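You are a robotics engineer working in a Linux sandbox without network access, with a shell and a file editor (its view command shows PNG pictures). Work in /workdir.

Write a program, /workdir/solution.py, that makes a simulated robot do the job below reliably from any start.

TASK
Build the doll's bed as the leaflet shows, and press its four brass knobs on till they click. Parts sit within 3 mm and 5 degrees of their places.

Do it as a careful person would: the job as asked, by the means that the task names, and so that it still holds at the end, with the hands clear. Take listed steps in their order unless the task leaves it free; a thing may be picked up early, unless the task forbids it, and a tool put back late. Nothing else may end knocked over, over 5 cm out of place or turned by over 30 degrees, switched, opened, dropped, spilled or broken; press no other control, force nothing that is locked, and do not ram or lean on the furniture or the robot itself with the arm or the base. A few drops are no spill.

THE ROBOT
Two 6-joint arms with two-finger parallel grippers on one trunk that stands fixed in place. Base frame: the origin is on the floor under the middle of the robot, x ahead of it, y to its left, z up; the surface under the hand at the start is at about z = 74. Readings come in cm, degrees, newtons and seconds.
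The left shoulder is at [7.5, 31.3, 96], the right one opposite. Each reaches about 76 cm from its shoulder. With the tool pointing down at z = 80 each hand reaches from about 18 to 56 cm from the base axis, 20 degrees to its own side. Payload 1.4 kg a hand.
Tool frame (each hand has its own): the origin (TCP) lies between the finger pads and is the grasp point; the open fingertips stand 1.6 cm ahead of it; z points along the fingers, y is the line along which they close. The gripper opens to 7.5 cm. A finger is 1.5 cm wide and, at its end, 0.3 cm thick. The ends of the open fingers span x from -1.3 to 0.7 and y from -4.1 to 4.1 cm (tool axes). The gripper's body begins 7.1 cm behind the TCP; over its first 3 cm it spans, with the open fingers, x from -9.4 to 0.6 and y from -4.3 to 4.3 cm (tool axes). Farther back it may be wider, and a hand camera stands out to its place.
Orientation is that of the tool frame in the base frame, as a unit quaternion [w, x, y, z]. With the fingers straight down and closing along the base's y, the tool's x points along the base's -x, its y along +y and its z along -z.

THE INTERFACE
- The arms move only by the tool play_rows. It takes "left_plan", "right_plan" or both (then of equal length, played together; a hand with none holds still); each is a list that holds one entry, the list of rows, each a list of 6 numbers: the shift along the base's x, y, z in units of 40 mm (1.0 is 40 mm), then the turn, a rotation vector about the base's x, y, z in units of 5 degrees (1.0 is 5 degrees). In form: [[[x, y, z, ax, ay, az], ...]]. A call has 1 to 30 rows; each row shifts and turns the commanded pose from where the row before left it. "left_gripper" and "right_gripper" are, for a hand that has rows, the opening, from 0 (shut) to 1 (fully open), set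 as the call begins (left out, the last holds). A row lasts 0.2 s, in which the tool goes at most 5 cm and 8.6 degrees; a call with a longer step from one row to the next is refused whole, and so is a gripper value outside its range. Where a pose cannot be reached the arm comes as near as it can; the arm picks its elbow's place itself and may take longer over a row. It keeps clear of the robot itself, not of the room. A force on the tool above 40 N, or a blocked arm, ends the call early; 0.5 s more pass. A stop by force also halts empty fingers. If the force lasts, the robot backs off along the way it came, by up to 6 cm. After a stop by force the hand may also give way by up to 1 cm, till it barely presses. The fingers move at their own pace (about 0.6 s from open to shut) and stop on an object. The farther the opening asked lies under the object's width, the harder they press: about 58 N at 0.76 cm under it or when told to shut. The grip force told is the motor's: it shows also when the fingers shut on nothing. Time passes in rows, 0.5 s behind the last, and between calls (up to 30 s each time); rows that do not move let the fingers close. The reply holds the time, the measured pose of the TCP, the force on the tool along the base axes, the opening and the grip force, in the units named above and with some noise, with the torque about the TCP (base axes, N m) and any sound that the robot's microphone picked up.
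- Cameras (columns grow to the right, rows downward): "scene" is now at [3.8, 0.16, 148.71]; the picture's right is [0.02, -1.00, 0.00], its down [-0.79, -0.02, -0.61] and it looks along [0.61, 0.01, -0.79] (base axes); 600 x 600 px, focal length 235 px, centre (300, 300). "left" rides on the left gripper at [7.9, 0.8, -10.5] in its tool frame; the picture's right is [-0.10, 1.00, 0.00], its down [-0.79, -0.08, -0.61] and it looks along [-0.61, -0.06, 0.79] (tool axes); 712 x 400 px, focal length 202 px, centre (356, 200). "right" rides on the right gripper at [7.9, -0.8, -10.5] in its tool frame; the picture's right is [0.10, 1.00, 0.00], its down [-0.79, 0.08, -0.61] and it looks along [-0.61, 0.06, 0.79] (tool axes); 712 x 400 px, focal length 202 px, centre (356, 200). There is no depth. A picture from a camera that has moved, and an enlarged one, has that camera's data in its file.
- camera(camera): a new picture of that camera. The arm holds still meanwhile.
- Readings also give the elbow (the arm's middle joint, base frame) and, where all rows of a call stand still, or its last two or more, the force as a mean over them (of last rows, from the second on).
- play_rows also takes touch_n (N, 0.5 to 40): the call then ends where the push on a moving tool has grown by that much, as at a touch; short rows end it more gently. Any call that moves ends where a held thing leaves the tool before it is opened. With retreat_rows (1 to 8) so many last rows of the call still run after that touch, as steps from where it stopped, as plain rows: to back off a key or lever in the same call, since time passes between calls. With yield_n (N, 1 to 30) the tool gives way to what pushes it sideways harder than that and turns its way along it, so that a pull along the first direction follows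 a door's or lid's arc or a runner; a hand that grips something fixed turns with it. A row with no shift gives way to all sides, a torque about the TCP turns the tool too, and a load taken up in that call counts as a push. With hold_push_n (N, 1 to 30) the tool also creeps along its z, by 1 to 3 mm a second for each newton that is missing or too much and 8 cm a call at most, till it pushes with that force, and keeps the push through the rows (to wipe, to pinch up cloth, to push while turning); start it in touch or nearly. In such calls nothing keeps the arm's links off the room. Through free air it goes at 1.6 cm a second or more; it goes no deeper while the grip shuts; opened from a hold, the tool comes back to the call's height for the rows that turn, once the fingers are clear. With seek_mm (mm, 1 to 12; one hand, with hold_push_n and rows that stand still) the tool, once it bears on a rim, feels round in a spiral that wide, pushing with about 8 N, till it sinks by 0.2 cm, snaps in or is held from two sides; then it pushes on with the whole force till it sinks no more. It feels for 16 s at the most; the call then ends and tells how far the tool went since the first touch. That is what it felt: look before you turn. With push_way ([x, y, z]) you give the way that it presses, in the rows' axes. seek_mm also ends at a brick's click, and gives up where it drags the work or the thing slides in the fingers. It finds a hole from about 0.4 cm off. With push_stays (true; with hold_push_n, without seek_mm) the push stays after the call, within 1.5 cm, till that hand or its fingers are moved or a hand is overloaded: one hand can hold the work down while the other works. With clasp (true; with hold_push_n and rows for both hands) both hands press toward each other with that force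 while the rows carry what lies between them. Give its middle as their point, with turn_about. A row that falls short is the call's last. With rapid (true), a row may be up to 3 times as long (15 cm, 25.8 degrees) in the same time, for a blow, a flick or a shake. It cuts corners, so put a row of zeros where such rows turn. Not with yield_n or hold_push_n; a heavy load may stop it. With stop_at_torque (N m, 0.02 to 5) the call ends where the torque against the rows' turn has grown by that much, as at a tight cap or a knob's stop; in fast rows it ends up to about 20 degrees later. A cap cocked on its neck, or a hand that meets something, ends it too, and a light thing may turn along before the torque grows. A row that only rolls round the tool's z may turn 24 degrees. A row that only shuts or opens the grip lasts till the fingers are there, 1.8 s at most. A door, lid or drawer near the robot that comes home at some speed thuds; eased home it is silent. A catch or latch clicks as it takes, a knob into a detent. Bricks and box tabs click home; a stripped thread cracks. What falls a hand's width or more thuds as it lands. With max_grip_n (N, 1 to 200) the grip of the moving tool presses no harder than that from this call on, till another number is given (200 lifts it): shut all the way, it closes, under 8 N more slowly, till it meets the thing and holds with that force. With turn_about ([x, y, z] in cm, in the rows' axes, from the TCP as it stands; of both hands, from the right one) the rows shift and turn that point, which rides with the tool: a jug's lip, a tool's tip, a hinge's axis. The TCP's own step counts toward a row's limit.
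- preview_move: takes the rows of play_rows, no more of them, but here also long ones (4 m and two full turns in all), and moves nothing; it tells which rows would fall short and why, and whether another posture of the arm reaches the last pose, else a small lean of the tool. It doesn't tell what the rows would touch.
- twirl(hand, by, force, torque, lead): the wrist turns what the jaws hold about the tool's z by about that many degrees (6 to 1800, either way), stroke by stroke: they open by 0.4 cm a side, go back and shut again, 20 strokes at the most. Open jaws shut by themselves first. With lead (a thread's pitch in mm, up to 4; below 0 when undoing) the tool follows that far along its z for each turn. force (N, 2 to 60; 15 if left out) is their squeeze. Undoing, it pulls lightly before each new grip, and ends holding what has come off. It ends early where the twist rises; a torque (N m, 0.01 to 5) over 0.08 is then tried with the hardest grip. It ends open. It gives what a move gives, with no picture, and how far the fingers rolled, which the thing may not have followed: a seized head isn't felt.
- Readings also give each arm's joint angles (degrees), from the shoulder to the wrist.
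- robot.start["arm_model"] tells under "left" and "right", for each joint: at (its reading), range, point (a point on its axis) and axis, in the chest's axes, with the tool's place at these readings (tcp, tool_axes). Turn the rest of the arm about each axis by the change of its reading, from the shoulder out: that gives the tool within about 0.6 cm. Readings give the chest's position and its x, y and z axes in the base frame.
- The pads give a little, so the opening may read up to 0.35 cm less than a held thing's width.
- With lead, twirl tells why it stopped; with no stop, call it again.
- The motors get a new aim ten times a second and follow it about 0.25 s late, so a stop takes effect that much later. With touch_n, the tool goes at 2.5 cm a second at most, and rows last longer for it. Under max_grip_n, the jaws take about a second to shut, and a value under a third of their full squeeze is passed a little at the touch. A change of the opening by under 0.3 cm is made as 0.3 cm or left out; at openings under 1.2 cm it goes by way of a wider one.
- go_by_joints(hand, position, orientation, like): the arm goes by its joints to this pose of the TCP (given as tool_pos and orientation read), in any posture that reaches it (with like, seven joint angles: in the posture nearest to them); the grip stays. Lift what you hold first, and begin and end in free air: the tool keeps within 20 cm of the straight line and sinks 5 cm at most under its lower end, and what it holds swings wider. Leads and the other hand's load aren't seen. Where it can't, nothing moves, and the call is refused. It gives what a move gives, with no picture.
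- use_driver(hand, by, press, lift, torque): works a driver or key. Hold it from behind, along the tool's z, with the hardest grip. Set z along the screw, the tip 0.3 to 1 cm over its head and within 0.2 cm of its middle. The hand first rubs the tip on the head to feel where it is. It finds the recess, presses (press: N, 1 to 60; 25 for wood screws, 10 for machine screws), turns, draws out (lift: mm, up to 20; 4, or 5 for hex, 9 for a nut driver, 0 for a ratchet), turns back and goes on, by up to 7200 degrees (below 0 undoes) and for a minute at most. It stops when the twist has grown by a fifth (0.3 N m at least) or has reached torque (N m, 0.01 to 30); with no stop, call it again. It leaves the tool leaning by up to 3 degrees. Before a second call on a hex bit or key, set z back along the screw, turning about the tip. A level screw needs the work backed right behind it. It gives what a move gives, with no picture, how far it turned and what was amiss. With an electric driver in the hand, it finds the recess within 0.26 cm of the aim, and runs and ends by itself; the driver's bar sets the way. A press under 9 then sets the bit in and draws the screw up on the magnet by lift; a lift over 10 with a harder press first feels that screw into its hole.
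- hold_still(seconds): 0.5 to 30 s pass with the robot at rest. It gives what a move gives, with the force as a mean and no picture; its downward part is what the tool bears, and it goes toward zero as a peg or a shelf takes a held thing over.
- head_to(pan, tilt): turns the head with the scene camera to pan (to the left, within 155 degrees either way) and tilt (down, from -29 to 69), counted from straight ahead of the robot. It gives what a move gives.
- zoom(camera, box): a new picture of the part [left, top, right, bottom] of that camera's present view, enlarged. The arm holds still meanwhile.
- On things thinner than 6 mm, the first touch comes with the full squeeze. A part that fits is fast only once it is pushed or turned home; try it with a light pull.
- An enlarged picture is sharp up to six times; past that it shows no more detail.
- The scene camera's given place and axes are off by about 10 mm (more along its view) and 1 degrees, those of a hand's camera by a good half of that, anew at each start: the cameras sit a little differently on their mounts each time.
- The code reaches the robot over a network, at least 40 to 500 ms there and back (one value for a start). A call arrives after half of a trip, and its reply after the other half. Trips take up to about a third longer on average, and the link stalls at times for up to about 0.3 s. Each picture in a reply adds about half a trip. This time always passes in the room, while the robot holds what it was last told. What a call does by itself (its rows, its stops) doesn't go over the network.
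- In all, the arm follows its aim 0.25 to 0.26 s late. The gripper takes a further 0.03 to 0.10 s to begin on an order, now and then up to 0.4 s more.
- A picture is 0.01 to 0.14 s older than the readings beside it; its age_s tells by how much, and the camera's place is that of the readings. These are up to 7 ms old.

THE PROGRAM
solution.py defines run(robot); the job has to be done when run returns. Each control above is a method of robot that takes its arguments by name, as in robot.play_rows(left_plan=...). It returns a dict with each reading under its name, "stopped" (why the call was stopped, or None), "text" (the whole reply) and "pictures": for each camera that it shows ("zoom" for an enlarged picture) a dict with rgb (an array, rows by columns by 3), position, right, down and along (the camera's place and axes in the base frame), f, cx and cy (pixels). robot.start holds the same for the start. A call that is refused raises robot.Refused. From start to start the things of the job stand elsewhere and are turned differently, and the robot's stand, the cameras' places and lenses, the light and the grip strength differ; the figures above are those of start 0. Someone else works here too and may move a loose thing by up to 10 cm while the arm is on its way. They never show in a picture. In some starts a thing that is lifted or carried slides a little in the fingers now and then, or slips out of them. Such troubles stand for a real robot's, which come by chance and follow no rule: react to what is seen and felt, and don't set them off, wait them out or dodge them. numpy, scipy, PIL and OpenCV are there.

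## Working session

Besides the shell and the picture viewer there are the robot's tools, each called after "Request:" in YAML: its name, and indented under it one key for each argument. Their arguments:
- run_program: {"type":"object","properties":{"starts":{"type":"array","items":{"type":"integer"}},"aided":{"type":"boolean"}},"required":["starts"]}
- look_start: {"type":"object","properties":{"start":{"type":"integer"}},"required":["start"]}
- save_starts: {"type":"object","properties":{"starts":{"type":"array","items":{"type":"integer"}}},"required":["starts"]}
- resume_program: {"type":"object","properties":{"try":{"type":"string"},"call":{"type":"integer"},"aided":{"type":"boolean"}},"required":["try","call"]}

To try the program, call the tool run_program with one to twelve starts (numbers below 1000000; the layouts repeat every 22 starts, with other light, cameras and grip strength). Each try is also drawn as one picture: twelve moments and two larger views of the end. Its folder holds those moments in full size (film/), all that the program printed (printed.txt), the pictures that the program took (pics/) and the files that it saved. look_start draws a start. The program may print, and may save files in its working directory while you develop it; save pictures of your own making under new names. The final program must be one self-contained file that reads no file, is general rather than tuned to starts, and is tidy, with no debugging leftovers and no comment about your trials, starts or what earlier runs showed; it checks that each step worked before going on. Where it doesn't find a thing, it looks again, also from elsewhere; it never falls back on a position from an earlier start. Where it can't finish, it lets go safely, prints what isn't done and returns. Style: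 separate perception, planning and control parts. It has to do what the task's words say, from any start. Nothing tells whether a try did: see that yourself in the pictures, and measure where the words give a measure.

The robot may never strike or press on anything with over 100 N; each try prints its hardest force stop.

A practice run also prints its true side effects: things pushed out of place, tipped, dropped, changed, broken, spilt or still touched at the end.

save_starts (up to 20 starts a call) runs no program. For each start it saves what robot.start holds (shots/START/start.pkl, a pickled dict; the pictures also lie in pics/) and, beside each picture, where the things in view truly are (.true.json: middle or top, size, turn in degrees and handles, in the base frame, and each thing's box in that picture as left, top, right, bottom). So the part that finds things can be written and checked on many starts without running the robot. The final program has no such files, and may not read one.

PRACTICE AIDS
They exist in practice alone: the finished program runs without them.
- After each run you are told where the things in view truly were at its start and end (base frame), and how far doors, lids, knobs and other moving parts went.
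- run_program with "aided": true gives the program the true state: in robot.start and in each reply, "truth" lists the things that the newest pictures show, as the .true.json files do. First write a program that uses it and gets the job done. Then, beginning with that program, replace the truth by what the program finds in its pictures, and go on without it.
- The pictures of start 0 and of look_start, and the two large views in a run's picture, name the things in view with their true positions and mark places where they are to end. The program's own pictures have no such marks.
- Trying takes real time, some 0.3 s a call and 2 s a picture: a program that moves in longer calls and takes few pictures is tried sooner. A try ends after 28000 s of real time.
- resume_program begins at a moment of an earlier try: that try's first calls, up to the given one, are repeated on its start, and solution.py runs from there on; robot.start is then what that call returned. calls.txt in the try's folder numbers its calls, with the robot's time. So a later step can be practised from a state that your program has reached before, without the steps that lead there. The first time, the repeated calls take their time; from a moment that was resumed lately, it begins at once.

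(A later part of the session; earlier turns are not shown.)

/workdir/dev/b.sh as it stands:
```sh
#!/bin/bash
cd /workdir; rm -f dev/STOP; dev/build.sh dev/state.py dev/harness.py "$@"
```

```bash
cd /workdir; cat src/j_job.py
```

```text
# ======================================================================================
# The job
# ======================================================================================

class Job:
    SETBACKS, TRIES, PRESSES = 7, 24, 7
    SKEW = 0.22
    CLOSER_SKEW = {"short panel": 0.1, None: 0.15}  # while the short end can still be lifted, and at the end

    def __init__(self, robot):
        link = Link(robot)
        self.world = World(link, [Drive(link, side) for side in ("left", "right")])
        self.planner = Planner(self.world)
        self.hands = {arm: Hand(self.world, self.planner, arm) for arm in self.world.arms}
        self.clearings, self.presses, self.squarings = (collections.Counter() for _ in range(3))
        self.clicked = set()

    @property
    def stage(self):
        return sum(slot.part is not None for slot in self.planner.slots)

    def rest(self, but=None):
        for arm, hand in self.hands.items():
            if arm is not but:
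                hand.rest()

    def hand(self, arm):
        """One arm's hand, with the other arm out of its way."""
        self.rest(but=arm)
        return self.hands[arm]

    def prepare(self):
        """Finds the board and the parts, and how the arms and their cameras truly stand."""
        world = self.world
        for arm in world.arms:
            arm.drive.anchor(arm.q - (0, 8, 0, 0, 0, 0))
            arm.drive.travel([rest_joints(arm)], FULL_OPENING)
        if not world.first_survey():
            raise Setback("the board isn't in sight")
        for arm in world.arms:
            side = np.sign(arm.linkage.base[1])
            for k, (x, y, z, yaw) in enumerate(((40, side * 10, 102, -side * 30),
                                                (42, np.clip(world.board.pose.p[1], -8, 8) + side * 28, 97, 0))):
                self.hand(arm).travel(arm.calibration.solve(np.array([x, y, z]), leaning(10, yaw)))
                picture = world.link.picture(arm.side)
                if k == 0:
                    arm.fit_camera([world.start_pictures[arm.side], picture])
                view = View(picture, arm.camera)
                world.fit([view])
                world.find_missing(view)
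        self.planner.choose_site()
        world.bed.local = self.planner.slots[0].pose.toward(self.planner.slots[1].pose, 0.5)

    def search(self, kind):
        """Looks for a missing part with each hand from above."""
        world = self.world
        for arm, y, x in itertools.product(world.arms, (30, 8, 52), (40, 28)):
            q = arm.calibration.solve(np.array([x, y * np.sign(arm.linkage.base[1]), 103]), leaning(5))
            if world.missing(kind) and arm.linkage.room(q) > 3 and self.planner.route(arm, q, arm.opening):
                self.hand(arm).travel(q)
                world.find_missing(world.look(arm), every_way=True)

    def put_away(self, hand):
        """Puts what a hand holds on the felt, or a panel back in its holder."""
        part = hand.load
        if part is not None and part.family == "panel":
            slot = holder_slot(part.kind, hand.origin)
            hand.bring(slot.pose, slot.hover)
            if not hand.seat(slot):
                raise Setback(f"the {part.kind} doesn't go back in its holder")
        elif part is not None:
            hand.set_down(self.planner.put_aside(part, hand.arm, hand.origin, hand.taken_at))

    def take_stock(self):
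        """After a setback: empties the hands, draws them back and checks where everything is."""
        for arm, hand in self.hands.items():
            if hand.load is not None:
                self.put_away(self.hand(arm))
        self.rest()
        self.world.survey()

    def check(self, part, slot, arm):
        """Looks whether a part that was let go sits in its slot; if it seems not to, again from the side."""
        expected = part.pose
        if not (self.world.confirm(part, slot, arm) or slot.guides(part.pose)):
            seen = part.pose
            self.hands[arm].face(slot)
            part.place(expected)
            if not (self.world.confirm(part, slot, arm) or slot.guides(part.pose)):
                part.place(seen)
                raise Setback(f"the {slot.name} isn't in its place")

    def move(self, carry, slot):
        """Takes a part to a free place, or to its slot while the other hand's camera watches.

        Returns False if the move has to be planned anew.
        """
        hand = self.hand(carry.arm)
        if not hand.take(carry):
            return False
        if carry.settled is not None:
            hand.set_down(carry)
            return True
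        hand.bring(carry.release, slot.hover)
        for arm, other in self.hands.items():
            if other is not hand and slot.kind != "tall end" and other.face(slot):
                self.world.look(arm)
        if not any(hand.seat(slot) for _ in range(3)):
            raise Setback(f"the {slot.name} doesn't go in")
        self.check(carry.part, slot, carry.arm)
        return True

    def make_room(self, parts):
        """Moves one of these parts out of the bed's way; returns whether it tried to."""
        for part in parts:
            slot = self.planner.last_slot(part.kind)
            carry = self.clearings[part] < 6 and self.planner.next_carry([part], slot, for_long=True)
            if carry:
                self.clearings[part] += 1
                self.clearings[part] += 2 * self.move(carry, slot)
                return True
        return False

    def fill(self, slot):
        """Makes one move toward filling a slot; until the frame stands, parts in its way go first."""
        planner, loose = self.planner, self.world.loose
        blocking = list(filter(planner.in_the_way, loose())) if slot in planner.slots[:4] else []
        urgent = [part for part in blocking if part.kind == slot.kind]
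        carry = planner.next_carry(urgent, slot) or planner.next_carry(loose(slot.kind), slot)
        if self.make_room([part for part in blocking if not (carry and part is carry.part)]):
            return
        if carry is None:
            for part in loose(slot.kind):
                if part.corners()[:, 2].min() < self.world.BOARD_LEVEL + 1:
                    self.world.forget(part)
            self.search(slot.kind)
            raise Setback(f"no {slot.kind} was within reach")
        self.move(carry, slot)

    def riders(self, slot):
        return [part for part in self.world.loose(slot.kind) if slot.guides(part.pose)]

    def shunt(self, slot):
        """Works the rail that lies in the ends' notches toward its seat."""
        carry = self.planner.handle(self.riders(slot)[0])
        if carry is None:
            raise Setback(f"the {slot.name} can't be reached")
        self.hand(carry.arm).shunt(carry, slot)
        self.check(carry.part, slot, carry.arm)

    def square(self, slot):
        """Brings the short end back in line with the tall one."""
        panel = [other for other in self.planner.slots if other.kind == "short panel" and other.part]
        held = (panel + [slot])[0]
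        carry = self.planner.handle(held.part)
        self.squarings[self.stage] += 1
        if carry is None:
            raise Setback(f"the {held.name} can't be reached")
        try:
            self.hand(carry.arm).square(carry, slot)
        finally:
            if held.part is not None and held.part.parent is None:
                self.check(carry.part, held, carry.arm)

    def press(self, slot):
        knob, clicks = slot.part, self.world.link.clicks
        carry = self.planner.handle(knob)
        if carry is None:
            raise Setback(f"the {slot.name} can't be reached from above")
        try:
            self.hand(carry.arm).press(carry, self.presses[knob])
        finally:
            if self.world.link.clicks > clicks:
                self.clicked.add(knob)
        self.presses[knob] += 1
        self.world.study(carry.arm, knob.corners())

    def unclicked(self):
        """The slots whose knob stands on its peg, but hasn't been heard to snap on."""
        return [slot for slot in self.planner.slots
                if slot.kind == "knob" and slot.part and slot.part not in self.clicked]

    def next_step(self):
        """The first thing that the bed still needs, as a method and a slot; or None."""
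        slots = self.planner.slots
        empty = [slot for slot in slots if slot.part is None]
        for slot in self.unclicked():
            if self.presses[slot.part] < self.PRESSES:
                return self.press, slot
        if empty and self.riders(empty[0]):
            return self.shunt, empty[0]
        closer = self.CLOSER_SKEW.get(empty[0].kind if empty else None, self.SKEW)
        if slots[0].part and slots[1].part and abs(skew(slots[1])) > (
                closer if self.squarings[self.stage] < 2 else self.SKEW):
            return self.square, slots[1]
        return (self.fill, empty[0]) if empty else None

    def build(self):
        """Builds the bed in the leaflet's order, till it is done or a step has failed too often."""
        self.prepare()
        setbacks, tries, unsure = collections.Counter(), collections.Counter(), False
        while unsure or self.next_step():
            stage = self.stage
            tries[stage] += 1
            if setbacks[stage] > self.SETBACKS or tries[stage] > self.TRIES:
                return
            try:
                if unsure:
                    self.take_stock()
                else:
                    step, slot = self.next_step()
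                    step(slot)
                unsure = False
            except Setback as setback:
                print(f"Setback: {setback}.")
                setbacks[stage] += 1
                unsure = True

    def undone(self):
        """What the bed still lacks, in words."""
        slots = self.planner.slots
        if not slots:
            return ["nothing is built"]
        lacks = [f"the {slot.name} isn't in" for slot in slots if slot.part is None]
        lacks += [f"the {slot.name} hasn't clicked" for slot in self.unclicked()]
        askew = slots[0].part and slots[1].part and abs(skew(slots[1])) > 0.3
        return lacks + ["the bed is askew"] * bool(askew)

    def withdraw(self):
        """Leaves the hands empty and clear of the bed, as far as that can be done."""
        for hand in self.hands.values():
            try:
                self.put_away(hand)
                hand.rest()
            except Setback as setback:
                print(f"Setback: {setback}.")


def run(robot):
    job = Job(robot)
    try:
        job.build()
    except Setback as setback:
        print(f"Setback: {setback}.")
    job.withdraw()
    lacks = job.undone()
    print("Not done: " + "; ".join(lacks) + "." if lacks else "The bed is built and all four knobs have clicked.")
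```

```bash
cd /workdir; sed -i 's/job.clicked={job.planner.slots\[k\] for k in s.get(.clicked.,\[\])}/job.clicked={job.planner.slots[k].part for k in s.get("clicked",[])}/' dev/state.py; grep -n clicked dev/state.py dev/harness.py; dev/b.sh; (timeout 500 python dev/mock.py 3 2>&1 | tail -8) ; cat src/i_hand.py
```

```text
dev/state.py:10:        readings={k:v for k,v in W.link.readings.items() if k not in('pictures','arm_model')},clicked=[k for k,s in enumerate(S) if s.part in job.clicked],
dev/state.py:31:        job.clicked={job.planner.slots[k].part for k in s.get("clicked",[])}
3178 solution.py
undone [] calls 779 pics 405 real 21 cpu 23


# ======================================================================================
# Control: what a hand does with a part
# ======================================================================================

JOINT_SETS = np.array(list(itertools.product((False, True), repeat=6))[1:])


def best_nudge(rows, miss):
    """The step of the fewest and steadiest joints that takes away a miss (in tolerances)."""
    def trial(used):
        own, step = rows[:, used], np.zeros(6)
        step[used] = np.linalg.solve(own.T @ own + 0.15 * np.eye(used.sum()), own.T @ miss)
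        left = miss - rows @ step
        scatter = np.sum((own * Drive.SCATTER[used]) ** 2)
        return left @ left + scatter + 0.15 * step @ step + 100 * max(0, np.abs(left).max() - 0.7), step

    return min(map(trial, JOINT_SETS), key=first)[1]


class Hand:
    GATE, BITES, DROP = 0.4, (0.45, 0.62), 0.3
    IN_GRIP = freedom((0.35, 0.06, 0.35), (0.8, 4, 0.8))
    BALL_IN_GRIP = freedom((0.25, 0.06, 0.25), 6)
    PUSHES, HARDER_PUSHES = (12, 18, 24, 29, 12, 24, 30), (35, 40, 46, 52)

    def __init__(self, world, planner, arm):
        self.world, self.planner, self.arm, self.drive = world, planner, arm, arm.drive
        self.load, self.grasp, self.origin, self.taken_at = None, None, None, None

    # ---- moving -----------------------------------------------------------------------

    def _checked(self, stopped):
        """Takes in what a move did, and notices a lost part or a stop."""
        self.world.update()
        if self.load is not None and self.arm.opening < self.grasp.width - 0.45:
            part, self.load = self.load, None
            if part.slot is None:
                self.world.forget(part)
            else:
                part.set_loose(level_with_slot(part))
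            raise Setback(f"the {part.kind} left the fingers")
        if stopped:
            raise Setback(f"the arm stopped: {stopped}")

    def _joints_for(self, pose):
        """The joint angles for a tool pose, or for one close by if the arm can't quite reach it."""
        calibration, linkage = self.arm.calibration, self.arm.linkage
        q = np.clip(calibration.solve(pose.p, pose.R, nearest=True), linkage.low + 0.5, linkage.high - 0.5)
        if calibration.pose(q).gap_to(pose)[0] > 0.8:
            raise Setback("a pose is out of reach")
        return q

    def _reaches(self, pose):
        return self.arm.linkage.room(self.arm.calibration.solve(pose.p, pose.R)) > 0.5

    def travel(self, goal, opening=None):
        """Goes round everything to these joint angles."""
        widest = max(opening or 0, self.arm.opening)
        route = self.arm.linkage.room(goal) > 0.5 and self.planner.route(self.arm, goal, widest, self.load)
        if not route:
            raise Setback("no way is clear")
        self._checked(self.drive.travel(route, opening))

    def go_near(self, pose, opening=None):
        self.travel(self.planner.vantage(self.arm, pose, opening or self.arm.opening, self.load), opening)

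    def glide(self, *poses, speed=1.1, opening=None):
        """Takes the tool along straight lines through these poses, by `speed` cm a row."""
        path = []
        for a, b in zip((self.arm.tool.pose, *poses), poses):
            shift, turn = a.gap_to(b)
            path += [self._joints_for(a.toward(b, share)) for share in eased(max(shift, turn / 4) / speed)]
        self._checked(self.drive.follow(path, opening))

    def rise(self, height):
        """Goes straight up, as far as the arm reaches."""
        tool = self.arm.tool.pose
        within = list(filter(self._reaches, (tool.shifted(EZ * height * share) for share in (1, 0.8, 0.6, 0.4))))
        if within:
            self.glide(within[0])

    def rest(self):
        if np.abs(self.arm.q - rest_joints(self.arm)).max() > 5:
            self.travel(rest_joints(self.arm))

    def face(self, slot):
        """Turns the hand's camera on a joint from the side; returns whether it could."""
        q = self.planner.lookout(self.arm, slot)
        route = q is not None and self.planner.route(self.arm, q, FULL_OPENING)
        if route:
            self._checked(self.drive.travel(route, FULL_OPENING))
        return bool(route)

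    def _motion(self, points):
        """How points that ride on the tool move for a degree of each joint."""
        J = self.arm.linkage.jacobian(self.arm.q + self.arm.calibration.error(self.arm.q))
        return J[:3].T + cross(J[3:].T[None], (points - self.arm.tool.pose.p)[:, None])

    def _miss(self, body, goal, keys, above=0.0):
        """How the joints move key points, and how far those are off, in tolerances.

        A body that is to wait `above` its goal has to be where the shoulder alone would take it there.
        """
        points = body.pose(keys[:, :3])
        motion, miss = self._motion(points), goal(keys[:, :3]) - points
        if above:
            slant = motion[:, 1] / motion[:, 1, 2:] - EZ
            miss = miss - slant * miss[:, 2:] + EZ * above
            motion = motion - slant[:, None] * motion[..., 2:]
        rows = np.swapaxes(motion @ goal.R / keys[:, None, 3:], 1, 2).reshape(-1, 6)
        return rows, (miss @ goal.R / keys[:, 3:]).ravel()

    def error(self, body, goal, keys, above=0.0):
        return np.abs(self._miss(body, goal, keys, above)[1]).max()

    def steer(self, body, goal, keys, above=0.0, slack=1.0, tries=8):
        """Nudges the joints till a body is at its goal; returns how many nudges that took."""
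        errors = []
        for count in range(tries):
            rows, miss = self._miss(body, goal, keys, above)
            errors.append(np.abs(miss).max() / slack)
            caught = count > 2 and min(errors[-3:]) > max(2.5, 0.8 * errors[-4])
            if caught or errors[-1] <= 1 + 0.04 * count:
                return count
            self._checked(self.drive.follow([self.arm.q + best_nudge(rows / slack, miss / slack)]))
        return tries

    def _drag(self, shift):
        """Shifts the tool against friction: its aim runs on till it has followed."""
        q, start, way, lead = self.arm.q, self.arm.tool.pose, unit(shift), 0.0
        step = self._joints_for(start.shifted(way)) - q
        ready = np.select([step > 0.4, step < -0.4], list(q + self.drive.leads(q)), self.drive.idle(q))
        for _ in range(14):
            left = (start.p + shift - self.arm.tool.pose.p) @ way
            if left < 0.05:
                break
            lead += min(left, 0.2)
            self._checked(self.drive.play([ready + lead * step] * 2))
        self._checked(self.drive.play([self.drive.idle(self.arm.q)]))

    def _dip(self, body, level):
        """Takes a body's origin to a level by the shoulder alone, the steadiest way up or down."""
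        sign = np.sign(level - body.pose.p[2])
        for count in range(4):
            way = level - body.pose.p[2]
            if way * sign < 0.12:
                break
            step = (way + sign * 0.2 * count) / self._motion(body.pose.p[None])[0, 1, 2]
            path = [self.arm.q + (0, step * share, 0, 0, 0, 0) for share in (0.5, 1)]
            self._checked(self.drive.follow(path, adapt=False))

    def _roomiest(self, poses, width, obstacles):
        """The opening that leaves the fingers most room about a part of this width, and that room."""
        q = np.array([self.arm.calibration.solve(pose.p, pose.R) for pose in poses])
        openings = width + np.array([0.9, 1.2, 1.6, 2.1, 2.8])
        heights = np.array([self.planner.clearance(self.arm, q[0], opening, []) for opening in openings])
        openings = openings[~(heights < min(0.4, heights[0] - 0.03))]
        gaps = [min(np.nan_to_num(self.planner.clearance(self.arm, q, opening, obstacles, floor=False)).min(),
                    (opening - width) / 2) for opening in openings]
        return openings[np.argmax(gaps)], max(gaps)

    # ---- taking -----------------------------------------------------------------------

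    def _approach(self, part, pick, span, lift):
        """Comes down till the open fingers stand about a part; returns False if they have no room or reach."""
        poses = [pick.shifted(EZ * lift * share) for share in (0, 0.3, 0.6)]
        if not all(map(self._reaches, poses)):
            return False
        board = [self.world.board] * bool(part.corners()[:, 2].min() < self.world.BOARD_LEVEL - 0.5)
        opening, room = self._roomiest(poses, span, self.planner.obstacles(part) + board)
        if room < 0.05:
            return False
        stages = [min(lift, 3.2), 1.4] if room < 0.7 else []
        self.glide(pick.shifted(EZ * (lift - 0.6)), pick.shifted(EZ * (stages + [0])[0]), opening=opening)
        for height, below in zip(stages, stages[1:] + [0]):
            self.steer(self.arm.tool, pick.shifted(EZ * height), FINGER_KEYS, slack=1.2, tries=3)
            self.glide(pick.shifted(EZ * below), speed=0.6)
        self.steer(self.arm.tool, pick, FINGER_KEYS, tries=6)
        if self.error(self.arm.tool, pick, FINGER_KEYS) > 2.5:
            self.rise(lift)
            raise Setback(f"something keeps the fingers from the {part.kind}")
        if board and self.arm.tool.pose.p[2] > pick.p[2] + 0.15:
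            self._dip(self.arm.tool, self.arm.tool.pose.p[2] + 0.2)
        return True

    def _close_on(self, part, grasp, pick):
        self._checked(self.drive.grip(0))
        if not (1 if grasp.rough else grasp.width - 0.4) < self.arm.opening < grasp.width + 0.35:
            self._checked(self.drive.grip(grasp.span + 1.2))
            self.rise(self.planner.LIFT)
            raise Setback(f"the fingers didn't get the {part.kind}")
        off = self.arm.tool.pose.twist_to(pick).reshape(2, 3) @ self.arm.tool.pose.R
        part.parent, part.local = self.arm.tool, Pose(off[0] * (1, 0, 1), rot_vec(off[1] * EY)) @ grasp.local.inv
        part.doubt = self.BALL_IN_GRIP if part.kind == "knob" else self.IN_GRIP
        self.load, self.origin = part, part.pose if grasp.rough else pick @ grasp.local.inv
        self.grasp, self.taken_at = Grasp(grasp.local, min(grasp.width, self.arm.opening + 0.05), 0), self.arm.tool.pose

    def take(self, carry):
        """Picks a part up; returns False if a close look finds it lying otherwise than planned for."""
        part, grasp, lift = carry.part, carry.grasp, self.planner.LIFT
        expected = part.pose
        self.go_near(carry.pick.shifted(EZ * lift), grasp.span + 2)
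        if not self.world.inspect(part, self.arm):
            raise Setback(f"the {part.kind} isn't where it was")
        found = nearest_twin(part.kind, part.pose, expected)
        shift, turn = expected.gap_to(found)
        pick = found @ expected.inv @ carry.pick
        if shift > 2 or turn > 15 or not self._approach(part, pick, grasp.span, lift):
            return False
        self._close_on(part, grasp, pick)
        self.rise(lift)
        if part.kind in ("slat", "rail") and self.world.check_grip(part, self.arm) > 1.8:
            raise Setback(f"the {part.kind} is held too far from where it should be")
        return True

    def _stand_over(self, carry, opening):
        """Looks at a part of the bed from just above; returns the tool's pose for working on it."""
        part, expected = carry.part, carry.part.pose
        self.go_near(carry.pick.shifted(EZ * self.planner.LOW_LIFT), opening)
        if self.world.study(self.arm, part.corners()).quality(part) < self.world.POOR + 0.2 * (part.kind == "knob"):
            if part.kind == "knob":
                self.world.forget(part)
            raise Setback(f"the {part.kind} isn't where it was put")
        if part.kind == "knob":
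            return carry.pick.shifted(part.pose.p - expected.p)
        return nearest_twin(part.kind, part.pose, expected) @ expected.inv @ carry.pick

    def _reach_for(self, carry):
        """Brings the open fingers about a part of the bed; returns the tool's pose for it."""
        pick = self._stand_over(carry, carry.grasp.width + 2.4)
        if not self._approach(carry.part, pick, carry.grasp.width, self.planner.LOW_LIFT):
            raise Setback(f"the fingers can't get about the {carry.part.kind}")
        self.steer(self.arm.tool, pick, FINGER_KEYS, slack=0.6, tries=4)
        return pick

    # ---- putting ----------------------------------------------------------------------

    def _tool_for(self, pose, height=0.0):
        return nearest_twin(self.load.kind, pose, self.load.pose).shifted(EZ * height) @ self.load.local.inv

    def bring(self, pose, height):
        """Carries the held part to some height over a pose."""
        tool = pose.shifted(EZ * height) @ self.load.local.inv
        shift, turn = self.arm.tool.pose.gap_to(tool)
        if norm((tool.p - self.arm.tool.pose.p)[:2]) < 1.5 and turn < 10:
            self.glide(tool)
        else:
            self.go_near(tool)

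    def let_go(self, settled, height):
        """Opens the fingers and draws them up; the part is expected to come to rest at a pose."""
        part, tool = self.load, self.arm.tool.pose
        poses = [tool.shifted(EZ * height * share) for share in (0, 0.3, 0.6)]
        opening, _ = self._roomiest(poses, self.grasp.width, self.planner.obstacles(part))
        self.load = None
        part.set_loose(settled, 2.5)
        self._checked(self.drive.grip(opening))
        if abs(tool.R[2, 1]) > 0.4:  # the lower finger would take the part up again
            self.glide(tool.shifted(-1.6 * tool.R[:, 2]))
        self.rise(height)

    def set_down(self, carry):
        part, lift = self.load, self.planner.LIFT
        self.bring(carry.release, lift)
        self.world.look(self.arm, {part: part.doubt})
        goal = self._tool_for(carry.release)
        self.glide(goal.shifted(EZ * (lift - 1)), goal)
        self.steer(self.arm.tool, goal, FINGER_KEYS * (1, 1, 1, 2, 3, 1), tries=3)
        self.let_go(carry.settled, lift)

    def _study(self, slot):
        """Looks closely at the held part and its joint."""
        part = self.load
        focus = np.vstack([joint_points(part.kind, pose) for pose in (slot.gate, part.pose)])
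        for leeway in (1, 3):
            fit = self.world.study(self.arm, focus, {part: part.doubt * leeway})
            if min(fit.quality(body) for body in [part] + [s.part for s in slot.supports]) > self.world.POOR:
                return
        raise Setback(f"the {part.kind} or its joint isn't where it should show")

    def _gate(self, slot):
        return nearest_twin(slot.kind, slot.gate, self.load.pose)

    def _line_up(self, slot):
        """Brings the held part to wait just over its gate; returns whether a look finds it about there."""
        part, keys, errors = self.load, JOINT_KEYS[slot.kind], [np.inf]
        lift, above = (EZ * self.DROP, 0) if part.family == "end" else (0, self.GATE)
        for count in range(6):
            if self.steer(part, self._gate(slot).shifted(lift), keys, above):
                self._study(slot)
            errors.append(self.error(part, self._gate(slot).shifted(lift), keys, above))
            if errors[-1] < 1.4 + 0.15 * count or errors[-1] > 0.8 * errors[-2] > 2.8:
                break
        return errors[-1] < 3.5

    def _enter(self, slot):
        """Lowers the held part a little way through its gate; returns whether it went in."""
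        part = self.load
        for bite in self.BITES:
            self._dip(part, slot.gate.p[2] - bite)
            self._study(slot)
            gate = self._gate(slot)
            off = (joint_points(part.kind, part.pose) - joint_points(part.kind, gate)) @ gate.R
            if off[:, 2].max() < -0.22 and np.abs(off[:, :2]).max() < 0.45:
                return True
            if off[:, 2].max() > -0.08:
                break
        self._dip(part, gate.p[2] + self.GATE)
        self._study(slot)
        return False

    def _insert(self, slot):
        """Takes the held part from over its slot into its joint; returns whether it went."""
        part, clear = self.load, slot.top - slot.entry + 0.9
        self.drive.refresh()
        self._study(slot)
        self.glide(self._tool_for(slot.gate, clear + 1.0), self._tool_for(slot.gate, clear + 0.1))
        self._study(slot)
        self.steer(part, self._gate(slot), JOINT_KEYS[slot.kind], clear, slack=2.2, tries=4)
        for _ in range(4):
            if not self._line_up(slot):
                return False
            if part.family == "end" or self._enter(slot):
                return True
        return False

    def _back_out(self, slot):
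        """Lifts the held part clear of its joint; if the bed comes along, puts both back."""
        part, low = self.load, self.arm.tool.pose
        self.rise(max(slot.pose.p[2] + slot.hover - part.pose.p[2], 0.5))
        fit = self.world.study(self.arm, joint_points(part.kind, slot.gate), {part: part.doubt * 2})
        if any(fit.quality(support.part) < self.world.POOR for support in slot.supports):
            self.glide(low)
            self.let_go(part.pose, self.planner.LIFT)
            raise Setback(f"the {part.kind} stuck in its joint")

    def seat(self, slot):
        """Puts the held part in its slot and lets go, or else lifts it clear; returns which."""
        part, inside = self.load, False
        try:
            inside = self._insert(slot)
        finally:
            if self.load is not None and not inside:
                self._back_out(slot)
        if inside:
            height = part.pose.p[2] - slot.pose.p[2]
            if part.family == "panel":
                for level in np.linspace(height, 0.6, int(height / 3) + 2)[1:]:
                    self.glide(self._tool_for(slot.pose, level), speed=0.6)
            self.let_go(nearest_twin(part.kind, slot.pose, part.pose), self.planner.LIFT - 1.5 * (part.kind == "knob"))
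        return inside

    # ---- working on the bed -----------------------------------------------------------

    def shunt(self, carry, slot):
        """Slides a rail along the ends' notches till it drops, or presses it down if it rides on nothing.

        The fingers stand off-centre about a tooth and close by steps; the rail falls away from under them.
        """
        rail, tool, opening = carry.part, self.arm.tool, carry.grasp.width + 1.8
        pick = self._stand_over(carry, opening)
        slide = slot.slide(rail.pose)
        pick = pick if slide is None else pick.shifted(slide)
        self.glide(pick.shifted(EZ * 2.2), pick.shifted(EZ * 1.1))
        self.steer(tool, pick, FINGER_KEYS, above=0.9, slack=0.7, tries=5)
        if slide is None:
            self._dip(tool, pick.p[2] - 0.3 - (rail.pose.p - slot.pose.p)[2])
        else:
            self._dip(tool, pick.p[2])
            for room in (1.4, 1.0, 0.6, 0.2, 0.7):
                self._checked(self.drive.grip(carry.grasp.width + room))
        self.rise(self.planner.LIFT)

    def square(self, carry, slot):
        """Shifts the end in a slot sideways into line: lifts it there, or drags it by its panel."""
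        part, end, before = carry.part, slot.part, carry.part.pose
        self._close_on(part, carry.grasp, self._reach_for(carry))
        part.place(nearest_twin(part.kind, part.pose, before), self.arm.tool)
        try:
            for _ in range(5):
                self._study(part.slot)
                if abs(skew(slot)) < 0.06:
                    break
                if part is end:
                    self.steer(end, slot.pose.shifted(EZ * self.DROP), JOINT_KEYS[end.kind], tries=4)
                else:
                    play = end.pose.inv(part.pose.p)[0]
                    self._drag(-skew(slot) * slot.pose.R[:, 0])
                    end.local = end.local @ Pose(EX * (end.pose.inv(part.pose.p)[0] - play))
        finally:
            if self.load is not None:
                self.let_go(level_with_slot(part), self.planner.LIFT)

    def press(self, carry, earlier):
        """Takes a knob that stands on its peg from above and bears down on it till it clicks.

        A knob that is cocked jams under any force, so a new grip comes before a harder push.
        """
        self._reach_for(carry)
        self._checked(self.drive.grip(0))
        held = self.arm.opening
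        if abs(held - carry.grasp.width) < 0.4:
            self.drive.bear_down(self.PUSHES + self.HARDER_PUSHES[:earlier])
        self._checked(self.drive.grip(carry.grasp.width + 2))
        self.rise(self.planner.LOW_LIFT + 1)
        if held < 1:
            self.world.forget(carry.part)
            raise Setback("the knob isn't on its peg")
```

```bash
cd /workdir; cat src/h_drive.py; cat dev/harness.py
```

```text
# ======================================================================================
# Control: driving the soft joints
# ======================================================================================

class Setback(Exception):
    """A step didn't work; the job goes on from what it then finds."""


class Link:
    """The connection to the robot; keeps the newest readings and counts the knobs heard to snap on."""

    def __init__(self, robot):
        self.robot, self.readings, self.clicks = robot, dict(robot.start), 0

    def call(self, name, **arguments):
        try:
            reply = getattr(self.robot, name)(**arguments)
        except self.robot.Refused as refusal:
            raise Setback(f"{name} was refused: {refusal}") from refusal
        self.readings = {**self.readings, **reply}
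        heard = " ".join(line for line in reply["text"].splitlines() if line.startswith("heard"))
        self.clicks += ("snap" in heard or "click" in heard) - ("pop" in heard)
        return reply

    def picture(self, camera, box=None):
        if box is None:
            return self.call("camera", camera=camera)["pictures"][camera]
        return self.call("zoom", camera=camera, box=[int(v) for v in box])["pictures"]["zoom"]


def eased(rows):
    """Shares of a way, one for each row, that begin and end slowly."""
    return (1 - np.cos(np.linspace(0, np.pi, max(1, int(np.ceil(rows))) + 1)[1:])) / 2


class Drive:
    """Moves one arm along joint paths.

    A joint moves only when its aim leads it by more than its friction, so the aim runs ahead by
    that much and is put back on the joint at the end, which keeps it from creeping on. Friction
    grows with the load and is uneven, so the leads are corrected by what each move falls short:
    a little for good, and more for as long as the joint stays near that angle.
    """

    FRICTION = np.array([0.6, 0.58, 0.7, 1.6, 1.26, 0.98])
    FRICTION_BY_LOAD = np.array([0, 0.96, 0.45, 0, 0, 0])
    DROOP = np.array([0, -0.35, -0.25, -0.1, 0, 0])
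    SCATTER = np.array([0.1, 0.16, 0.36, 0.24, 0.13, 0.11])
    STIFFNESS = np.array([80, 80, 80, 10, 10, 10])  # N m per radian
    ROW_SHIFT, ROW_TURN = 4.6, 8.0

    def __init__(self, link, side):
        self.link, self.side = link, side
        self.linkage = Linkage(link.readings["arm_model"][side], link.readings["chest position"])
        self.aim, self.adrift, self.plays = self.q, True, 0
        self.lasting, self.passing, self.learnt_at = np.zeros((2, 6)), np.zeros((2, 6)), self.q

    def reading(self, name):
        return self.link.readings[f"{self.side}_{name}"]

    def _kept(self, q):
        return np.exp(-np.abs(q - self.learnt_at) / 1.5)

    def leads(self, q):
        """By how much the aims have to lead at these angles: forward, and backward."""
        friction = self.FRICTION + self.FRICTION_BY_LOAD * np.abs(np.r_[0, self.linkage.levers(q), 0])
        return self.DROOP + [friction, -friction] + self.lasting + self._kept(q) * self.passing

    def idle(self, q):
        """The aims that leave the joints at rest at these angles."""
        return q + self.DROOP + self.lasting.mean(0)

    @property
    def q(self):
        """Joint angles, sharpened by the finer reading of the tool's pose."""
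        q = self.linkage.from_reading(self.reading("joint angles"))
        w, x, y, z = self.reading("orientation")
        read = Pose(self.reading("tool_pos"), Rotation.from_quat([x, y, z, w]).as_matrix())
        noise = np.r_[np.full(3, 0.012), np.full(3, 0.0009), np.full(6, 0.04)]
        rows = np.vstack([self.linkage.jacobian(q), np.eye(6)]) / noise[:, None]
        miss = np.r_[self.linkage.pose(q).twist_to(read), np.zeros(6)] / noise
        return q + np.linalg.lstsq(rows, miss, rcond=None)[0]

    def anchor(self, q):
        """Sets the aim outright, in free air; where the robot refuses that, it stays as it was."""
        pose = self.linkage.pose(q)
        x, y, z, w = Rotation.from_matrix(pose.R).as_quat().tolist()
        self.plays = 0
        with contextlib.suppress(Setback):
            self.link.call("go_by_joints", hand=self.side, position=pose.p.tolist(), orientation=[w, x, y, z],
                           like=[float(angle) for angle in self.reading("joint angles")])
            self.aim, self.adrift = np.array(q, float), False

    def refresh(self):
        """Rids the aim of the small errors that rows add up to."""
        if self.plays > 15:
            self.anchor(self.idle(self.q))

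    def _rows_needed(self, a, b):
        shift, turn = self.linkage.pose(a).gap_to(self.linkage.pose(b))
        return max(shift / self.ROW_SHIFT, turn / self.ROW_TURN, np.abs(b - a).max() / 12)

    def play(self, aims, opening=None):
        """Plays joint aims as rows; returns why the arm stopped short, or None."""
        chain, options = [self.aim], {}
        for aim in np.clip(aims, self.linkage.low + 0.3, self.linkage.high - 0.3):
            count = max(1, int(np.ceil(self._rows_needed(chain[-1], aim))))
            chain.extend(np.linspace(chain[-1], aim, count + 1)[1:])
        poses = [self.linkage.pose(aim) for aim in chain]
        twists = np.array([a.twist_to(b) for a, b in zip(poses, poses[1:])])
        rows = np.c_[twists[:, :3] / 4, np.degrees(twists[:, 3:]) / 5]
        if opening is not None:
            options[f"{self.side}_gripper"] = float(np.clip(opening / FULL_OPENING, 0, 1))
        for begin in range(0, len(rows), 30):
            part = rows[begin:begin + 30]
            reply = self.link.call("play_rows", **{f"{self.side}_plan": [part.tolist()]}, **options)
            self.aim, self.plays = chain[begin + len(part)], self.plays + 1
            if reply["stopped"] or "out of reach" in reply["text"]:
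                self.aim, self.adrift = self.q, True
                return reply["stopped"] or "a pose was out of reach"
        return None

    def grip(self, opening):
        return self.play([self.aim], opening)

    def follow(self, path, opening=None, adapt=True):
        """Goes through joint angles, one set for each row."""
        start = turning = self.q
        aims, ways = [], np.zeros(6)
        for q in path:
            moving = np.abs(q - turning) > 0.03
            ways, turning = np.where(moving, np.sign(q - turning), ways), np.where(moving, q, turning)
            aims.append(np.select([ways > 0, ways < 0], list(q + self.leads(q)), self.idle(q)))
        stopped = self.play(aims + aims[-1:] + [self.idle(path[-1])], opening)
        if adapt and not stopped:
            self._adapt(ways, path[-1], np.abs(self.q - start) < 0.08)
        return stopped

    def _adapt(self, ways, goal, stuck):
        short, used = np.clip(goal - self.q, -0.6, 0.6), np.array([ways > 0, ways < 0])
        gain = np.where(stuck, 0.95 * used, 0.6 * used + 0.2 * used[::-1])
        self.passing = np.clip(self._kept(goal) * self.passing + gain * short, -0.9, 0.9)
        self.lasting = np.clip(self.lasting + 0.06 * used * ~stuck * short, -0.5, 0.5)
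        self.learnt_at = goal

    def travel(self, waypoints, opening=None):
        """Goes straight, by the joints, from waypoint to waypoint."""
        if self.adrift:
            self.anchor(self.q - (0, 3, 0, 0, 0, 0))
        legs = zip([self.q] + waypoints, waypoints)
        path = [a + share * (b - a) for a, b in legs for share in eased(self._rows_needed(a, b) / 0.62)]
        stopped = self.follow(path, opening)
        if not stopped:
            self.refresh()
        return stopped

    def bearing_down(self, q, newtons):
        """How far the aims have to lead for the tool to push straight down with a force."""
        torque = np.degrees(self.linkage.jacobian(q)[2]) / 100 * -newtons
        return np.degrees(torque / self.STIFFNESS)

    def bear_down(self, forces):
        """Pushes straight down with one force after another till a click is heard, and eases off again."""
        q, clicks = self.q, self.link.clicks
        for newtons in forces:
            stopped = self.play([self.idle(q) + self.bearing_down(q, newtons)] * 2)
            slack = self.reading("contact_force")[2] < 0.75 * newtons - 13
            if slack:  # under the load the robot has dropped the aim
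                self.aim, self.adrift = self.q, True
            if stopped or slack or self.link.clicks > clicks:
                break
        self.play(np.linspace(self.aim, self.idle(self.q), 4)[1:])

class Stop(BaseException): pass
H=dict(n=0,pics=0,depth=0,t0=time.time(),limit=1e9,job=None,fits=0)
def log(*a):
    j=H['job']; t=j.world.link.readings['time'] if j else 0
    H['log'].write(f"{H['n']:4d} {t:6.1f} "+' '*H['depth']+' '.join(f'{x:.2f}' if isinstance(x,float) else str(x) for x in a)+'\n'); H['log'].flush()
def rec(**k): pickle.dump(dict(n=H['n'],**k),H['rec']); H['rec'].flush()
def fp(p): return f'({p.p[0]:.2f},{p.p[1]:.2f},{p.p[2]:.2f} y{p.yaw:.1f} t{p.tilt:.1f})'
def hook(cls,name,before=None,after=None):
    old=getattr(cls,name)
    def new(self,*a,**k):
        c=before(self,*a,**k) if before else None
        H['depth']+=1
        try: r=old(self,*a,**k)
        finally: H['depth']-=1
        if after: after(self,c,r,*a,**k)
        return r
    setattr(cls,name,new)
def install():
    np.set_printoptions(precision=2,suppress=True,linewidth=250)
    H['log']=open('log.txt','w'); H['rec']=open('rec.pkl','wb')
    def call_b(s,name,**k):
        if s.readings['time']>H['limit'] or os.path.exists('/workdir/dev/STOP'): raise Stop()
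    def call_a(s,c,r,name,**k):
        H['n']+=1
        odd=[l for l in r['text'].split('\n') if not l.startswith(('time','left_','right_','chest','head pan','left joints','right joints','stops so far')) and l.strip()]
        if name in('camera','zoom'):
            for p in r['pictures'].values(): p['rgb']=np.ascontiguousarray(p['rgb']); H.setdefault('ids',{})[id(p['rgb'])]=(H['pics'],{q:v for q,v in p.items() if q!='rgb'}); H['pics']+=1
            odd=[l for l in odd if 'ound' in l or 'hear' in l]
        if odd or r['stopped']: log('!!',name,r['stopped'],' | '.join(odd)[:300])
    hook(Link,'call',call_b,call_a)
    def fol_a(s,c,r,path,*a,**k):
        rec(t='move',side=s.side,q0=c[0],lead=c[1],goal=path[-1],prev=path[-3:],rows=len(path),q=s.q,F=s.reading('contact_force'),T=s.reading('wrist_torque'))
        log('mv',s.side[0],len(path),'d',path[-1]-c[0],'e',s.q-path[-1])
    hook(Drive,'follow',lambda s,*a,**k:(s.q,dict(zip((1,-1),s.leads(a[0][-1])))),fol_a)
    hook(Drive,'grip',None,lambda s,c,r,o:log('grip',float(o),'->',s.reading('width')))
    def tag(f):
        W=H['job'].world
        return 'bed' if f is W.bed else W.parts.index(f) if f in W.parts else None
    def vtag(v):
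        W=H['job'].world; cams={id(W.scene):'scene',**{id(a.camera):a.side for a in W.arms}}
        return (cams[id(v.camera)],*H['ids'].get(id(v.rgb),(None,None)))
    def fit_b(s,views,suspects=None):
        s.update(); return snap(H['job']),{f:f.pose for f in [*(suspects or {}),*[a.tool for a in s.arms if any(v.camera is a.camera for v in views)]]},{tag(f):b for f,b in (suspects or {}).items()},list(s.parts),time.process_time(),{f:f.local for f in suspects or {}}
    def fit_a(s,c,r,views,suspects=None):
        rec(t='fit',k=H['fits'],before=c[0],after=snap(H['job']),views=[vtag(v) for v in views],arm=vtag(views[0])[0],suspects=c[2]); 
        o=f"FIT#{H['fits']} v{len(views)} q{r.quality():.2f}"; H['fits']+=1
        for f,p in c[1].items():
            g=c[5][f].gap_to(f.local) if f in c[5] else p.gap_to(f.pose)
            o+=f" | {getattr(f,'kind','bed' if f is s.bed else 'tool')} {g[0]:.2f},{g[1]:.1f}"+(f" q{r.quality(f):.2f}/{r.seen(f)} {fp(f.pose)}" if f.solid else '')
        poor=[f'{p.kind}{fp(p.pose)}q{r.quality(p):.2f}/{r.seen(p)}' for p in s.parts if r.seen(p)>=10 and r.quality(p)<.4]; S=H['job'].planner.slots
        if s.bed in (suspects or {}) and S[0].part: o+=' | T'+fp(S[0].part.pose)+(f' S{S[1].pose.inv(S[1].part.pose.p)[:2]} {wrap(S[1].part.pose.yaw-S[0].part.pose.yaw,180):.1f}' if S[1].part else '')
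        log(o,('POOR '+str(poor)) if poor else '',f'{time.process_time()-c[4]:.1f}s')
    hook(World,'forget',lambda s,p:log('FORGET',p.kind,fp(p.pose)))
    hook(World,'survey',lambda s:log('SURVEY'))
    hook(Planner,'lookout',None,lambda s,c,r,*a:log('lookout',r))
    def play_a(s,c,r,aims,opening=None):
        if H.get('pressing') and opening is None and len(aims)<=3 and not H.get('infollow'): log('bear lead',s.aim-s.q,'dq',s.q-H['pressing'][0],'F',s.reading('contact_force'),r)
    hook(Drive,'play',None,play_a)
    hook(Drive,'bearing_down',lambda s,q,n:(H.update(pressing=[q]),log('newtons',n)))
    hook(Drive,'bear_down',None,lambda s,*a:H.update(pressing=None))
    hook(World,'fit',fit_b,fit_a)
    def truth(kind=None):
        T=H['job'].world.link.readings.get('truth') or []; T=T['things'] if isinstance(T,dict) else T
        return T
    def near_truth(part):
        T=[t for t in truth() if part.family in t['name']]
        if not T: return ''
        t=min(T,key=lambda t:norm(np.array(t['centre'])-part.middle)); return f"T{t['centre']} y{t['yaw']} t{t['tilt']} d{np.array(t['centre'])-part.middle}"
    H['near_truth']=near_truth
    def insp_a(s,c,r,part,arm):
        g=c.gap_to(nearest_twin(part.kind,part.pose,c)); log('inspect',r,part.kind,fp(part.pose),f'moved {g[0]:.2f},{g[1]:.0f}',near_truth(part)); rec(t='inspect',after=snap(H['job']),pics=H['pics'])
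    hook(World,'inspect',lambda s,part,arm:part.pose,insp_a)
    hook(World,'confirm',None,lambda s,c,r,part,slot,arm:log('CONFIRM',r,slot.name,fp(part.pose),'slot',fp(slot.pose),near_truth(part),*([slot._offsets(part.pose).ravel()]+[near_truth(u.part) for u in slot.supports] if part.kind=='rail' else [])))
    hook(World,'find_missing',lambda s,*a,**k:list(s.parts),lambda s,c,r,*a,**k:len(c)!=len(s.parts) and log('found',[p.kind+fp(p.pose) for p in s.parts if p not in c]))
    hook(Hand,'steer',lambda s,b,g,k,above=0.,**kw:log('steer',s._miss(b,g,k,above)[1].round(1)),lambda s,c,r,b,g,k,above=0.,**kw:r and log('steered',r,s._miss(b,g,k,above)[1].round(1)))
    def study_a(s,c,r,slot):
        p=s.load; G=[s._gate(slot)]; log('study off',*[((joint_points(p.kind,p.pose)-joint_points(p.kind,g))@g.R).ravel() for g in G],near_truth(p),*[near_truth(u.part) for u in slot.supports])
    hook(Hand,'_study',None,study_a)
    hook(Hand,'_enter',None,lambda s,c,r,*a:log('ENTER',r))
    hook(RailSlot,'slide',None,lambda s,c,r,p:log('SLIDE',r,s._offsets(p).ravel()))
    hook(Hand,'shunt',lambda s,c,slot:log('SHUNT',c.arm.side,f'lean {np.degrees(np.arccos(-c.pick.R[2,2])):.0f}'))
    hook(Hand,'_dip',None,lambda s,c,r,b,l:log('dip',float(b.pose.p[2]-l)))
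    hook(World,'check_grip',None,lambda s,c,r,p,a:log('GRIP',p.kind,float(r)))
    hook(Hand,'_drag',lambda s,d:s.arm.tool.pose,lambda s,c,r,d:log('DRAG',d,s.arm.tool.pose.p-c.p))
    hook(Drive,'anchor',lambda s,q:s.q,lambda s,c,r,q:log('anchor',s.side[0],s.q-c))
    hook(Hand,'_roomiest',None,lambda s,c,r,*a:log('room',float(r[0]),float(r[1])))
    for n in('fill','shunt','square','press','take_stock'): hook(Job,n,lambda s,*a,n=n:(rec(t='step',state=snap(s)),log('----',n,*[x.name for x in a])))
    def stage_b(s,slot):
        if s.stage>=H.get('stage',99): raise Stop()
    hook(Job,'fill',stage_b)
    hook(Job,'move',lambda s,c,slot:log('MOVE',c.part.kind,fp(c.part.pose),'->',slot.name if c.settled is None else 'park',fp(c.release),c.arm.side,f'cost {c.cost:.1f} rough {c.grasp.rough} lean {np.degrees(np.arccos(-c.pick.R[2,2])):.0f}'))
    hook(Hand,'press',lambda s,c,e:log('PRESS',fp(c.part.pose),c.arm.side,f'lean {np.degrees(np.arccos(-c.pick.R[2,2])):.0f}'),lambda s,c,r,*a:log('PRESSED',s.world.link.clicks))
    hook(Hand,'square',lambda s,c,slot:log('SQUARE',c.part.kind,c.arm.side,float(skew(slot))))
    oi=Setback.__init__
    def init(s,*a): oi(s,*a); log('SETBACK',*a)
    Setback.__init__=init
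    globals()['print']=lambda *a:None
def layout_of(st):
    best=[]
    for k in range(20):
        d=json.load(open('/workdir/dev/layouts.json'))[str(k)]; best.append((norm(np.array(d)-np.r_[st['left_tool_pos'],st['right_tool_pos'],st['head pan, tilt']]),k))
    return min(best)
def run(robot):
    import builtins
    install(); cfg=json.load(open('/workdir/dev/cfg.json')); H['limit']=cfg.get('limit',1e9); H['stage']=cfg.get('stage',99); out=''
    try:
        if cfg.get('resume'):
            d,n=cfg['resume']; d='/workdir/runs/'+d; st=pickle.load(open(d+'/start.pkl','rb')); now=dict(robot.start)
            job=Job(FakeRobot(st)); job.world.link.robot=robot; H['job']=job; H['n']=n
            restore(job,[r for r in records(d) if r['t']=='step' and r['n']==n][-1]['state']); job.prepare=lambda:None
        else:
            st=dict(robot.start); job=H['job']=Job(robot)
        pickle.dump(st,open('start.pkl','wb')); H['layout']=layout_of(st)[1]; log('cwd',os.getcwd(),layout_of(st))
        out=experiment(job,cfg)
    except Stop: out='stopped'
    except Exception: log(traceback.format_exc()); out=traceback.format_exc()[-200:]
    rec(t='end',state=snap(H['job'])); log('END',out)
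    builtins.print(out,f"calls {H['n']} pics {H['pics']} real {time.time()-H['t0']:.0f} cpu {time.process_time():.0f}")
def experiment(job,cfg):
    Job.SETBACKS=cfg.get('setbacks',Job.SETBACKS)
    job.build(); job.withdraw(); return f'undone {job.undone()[:2]}'
```

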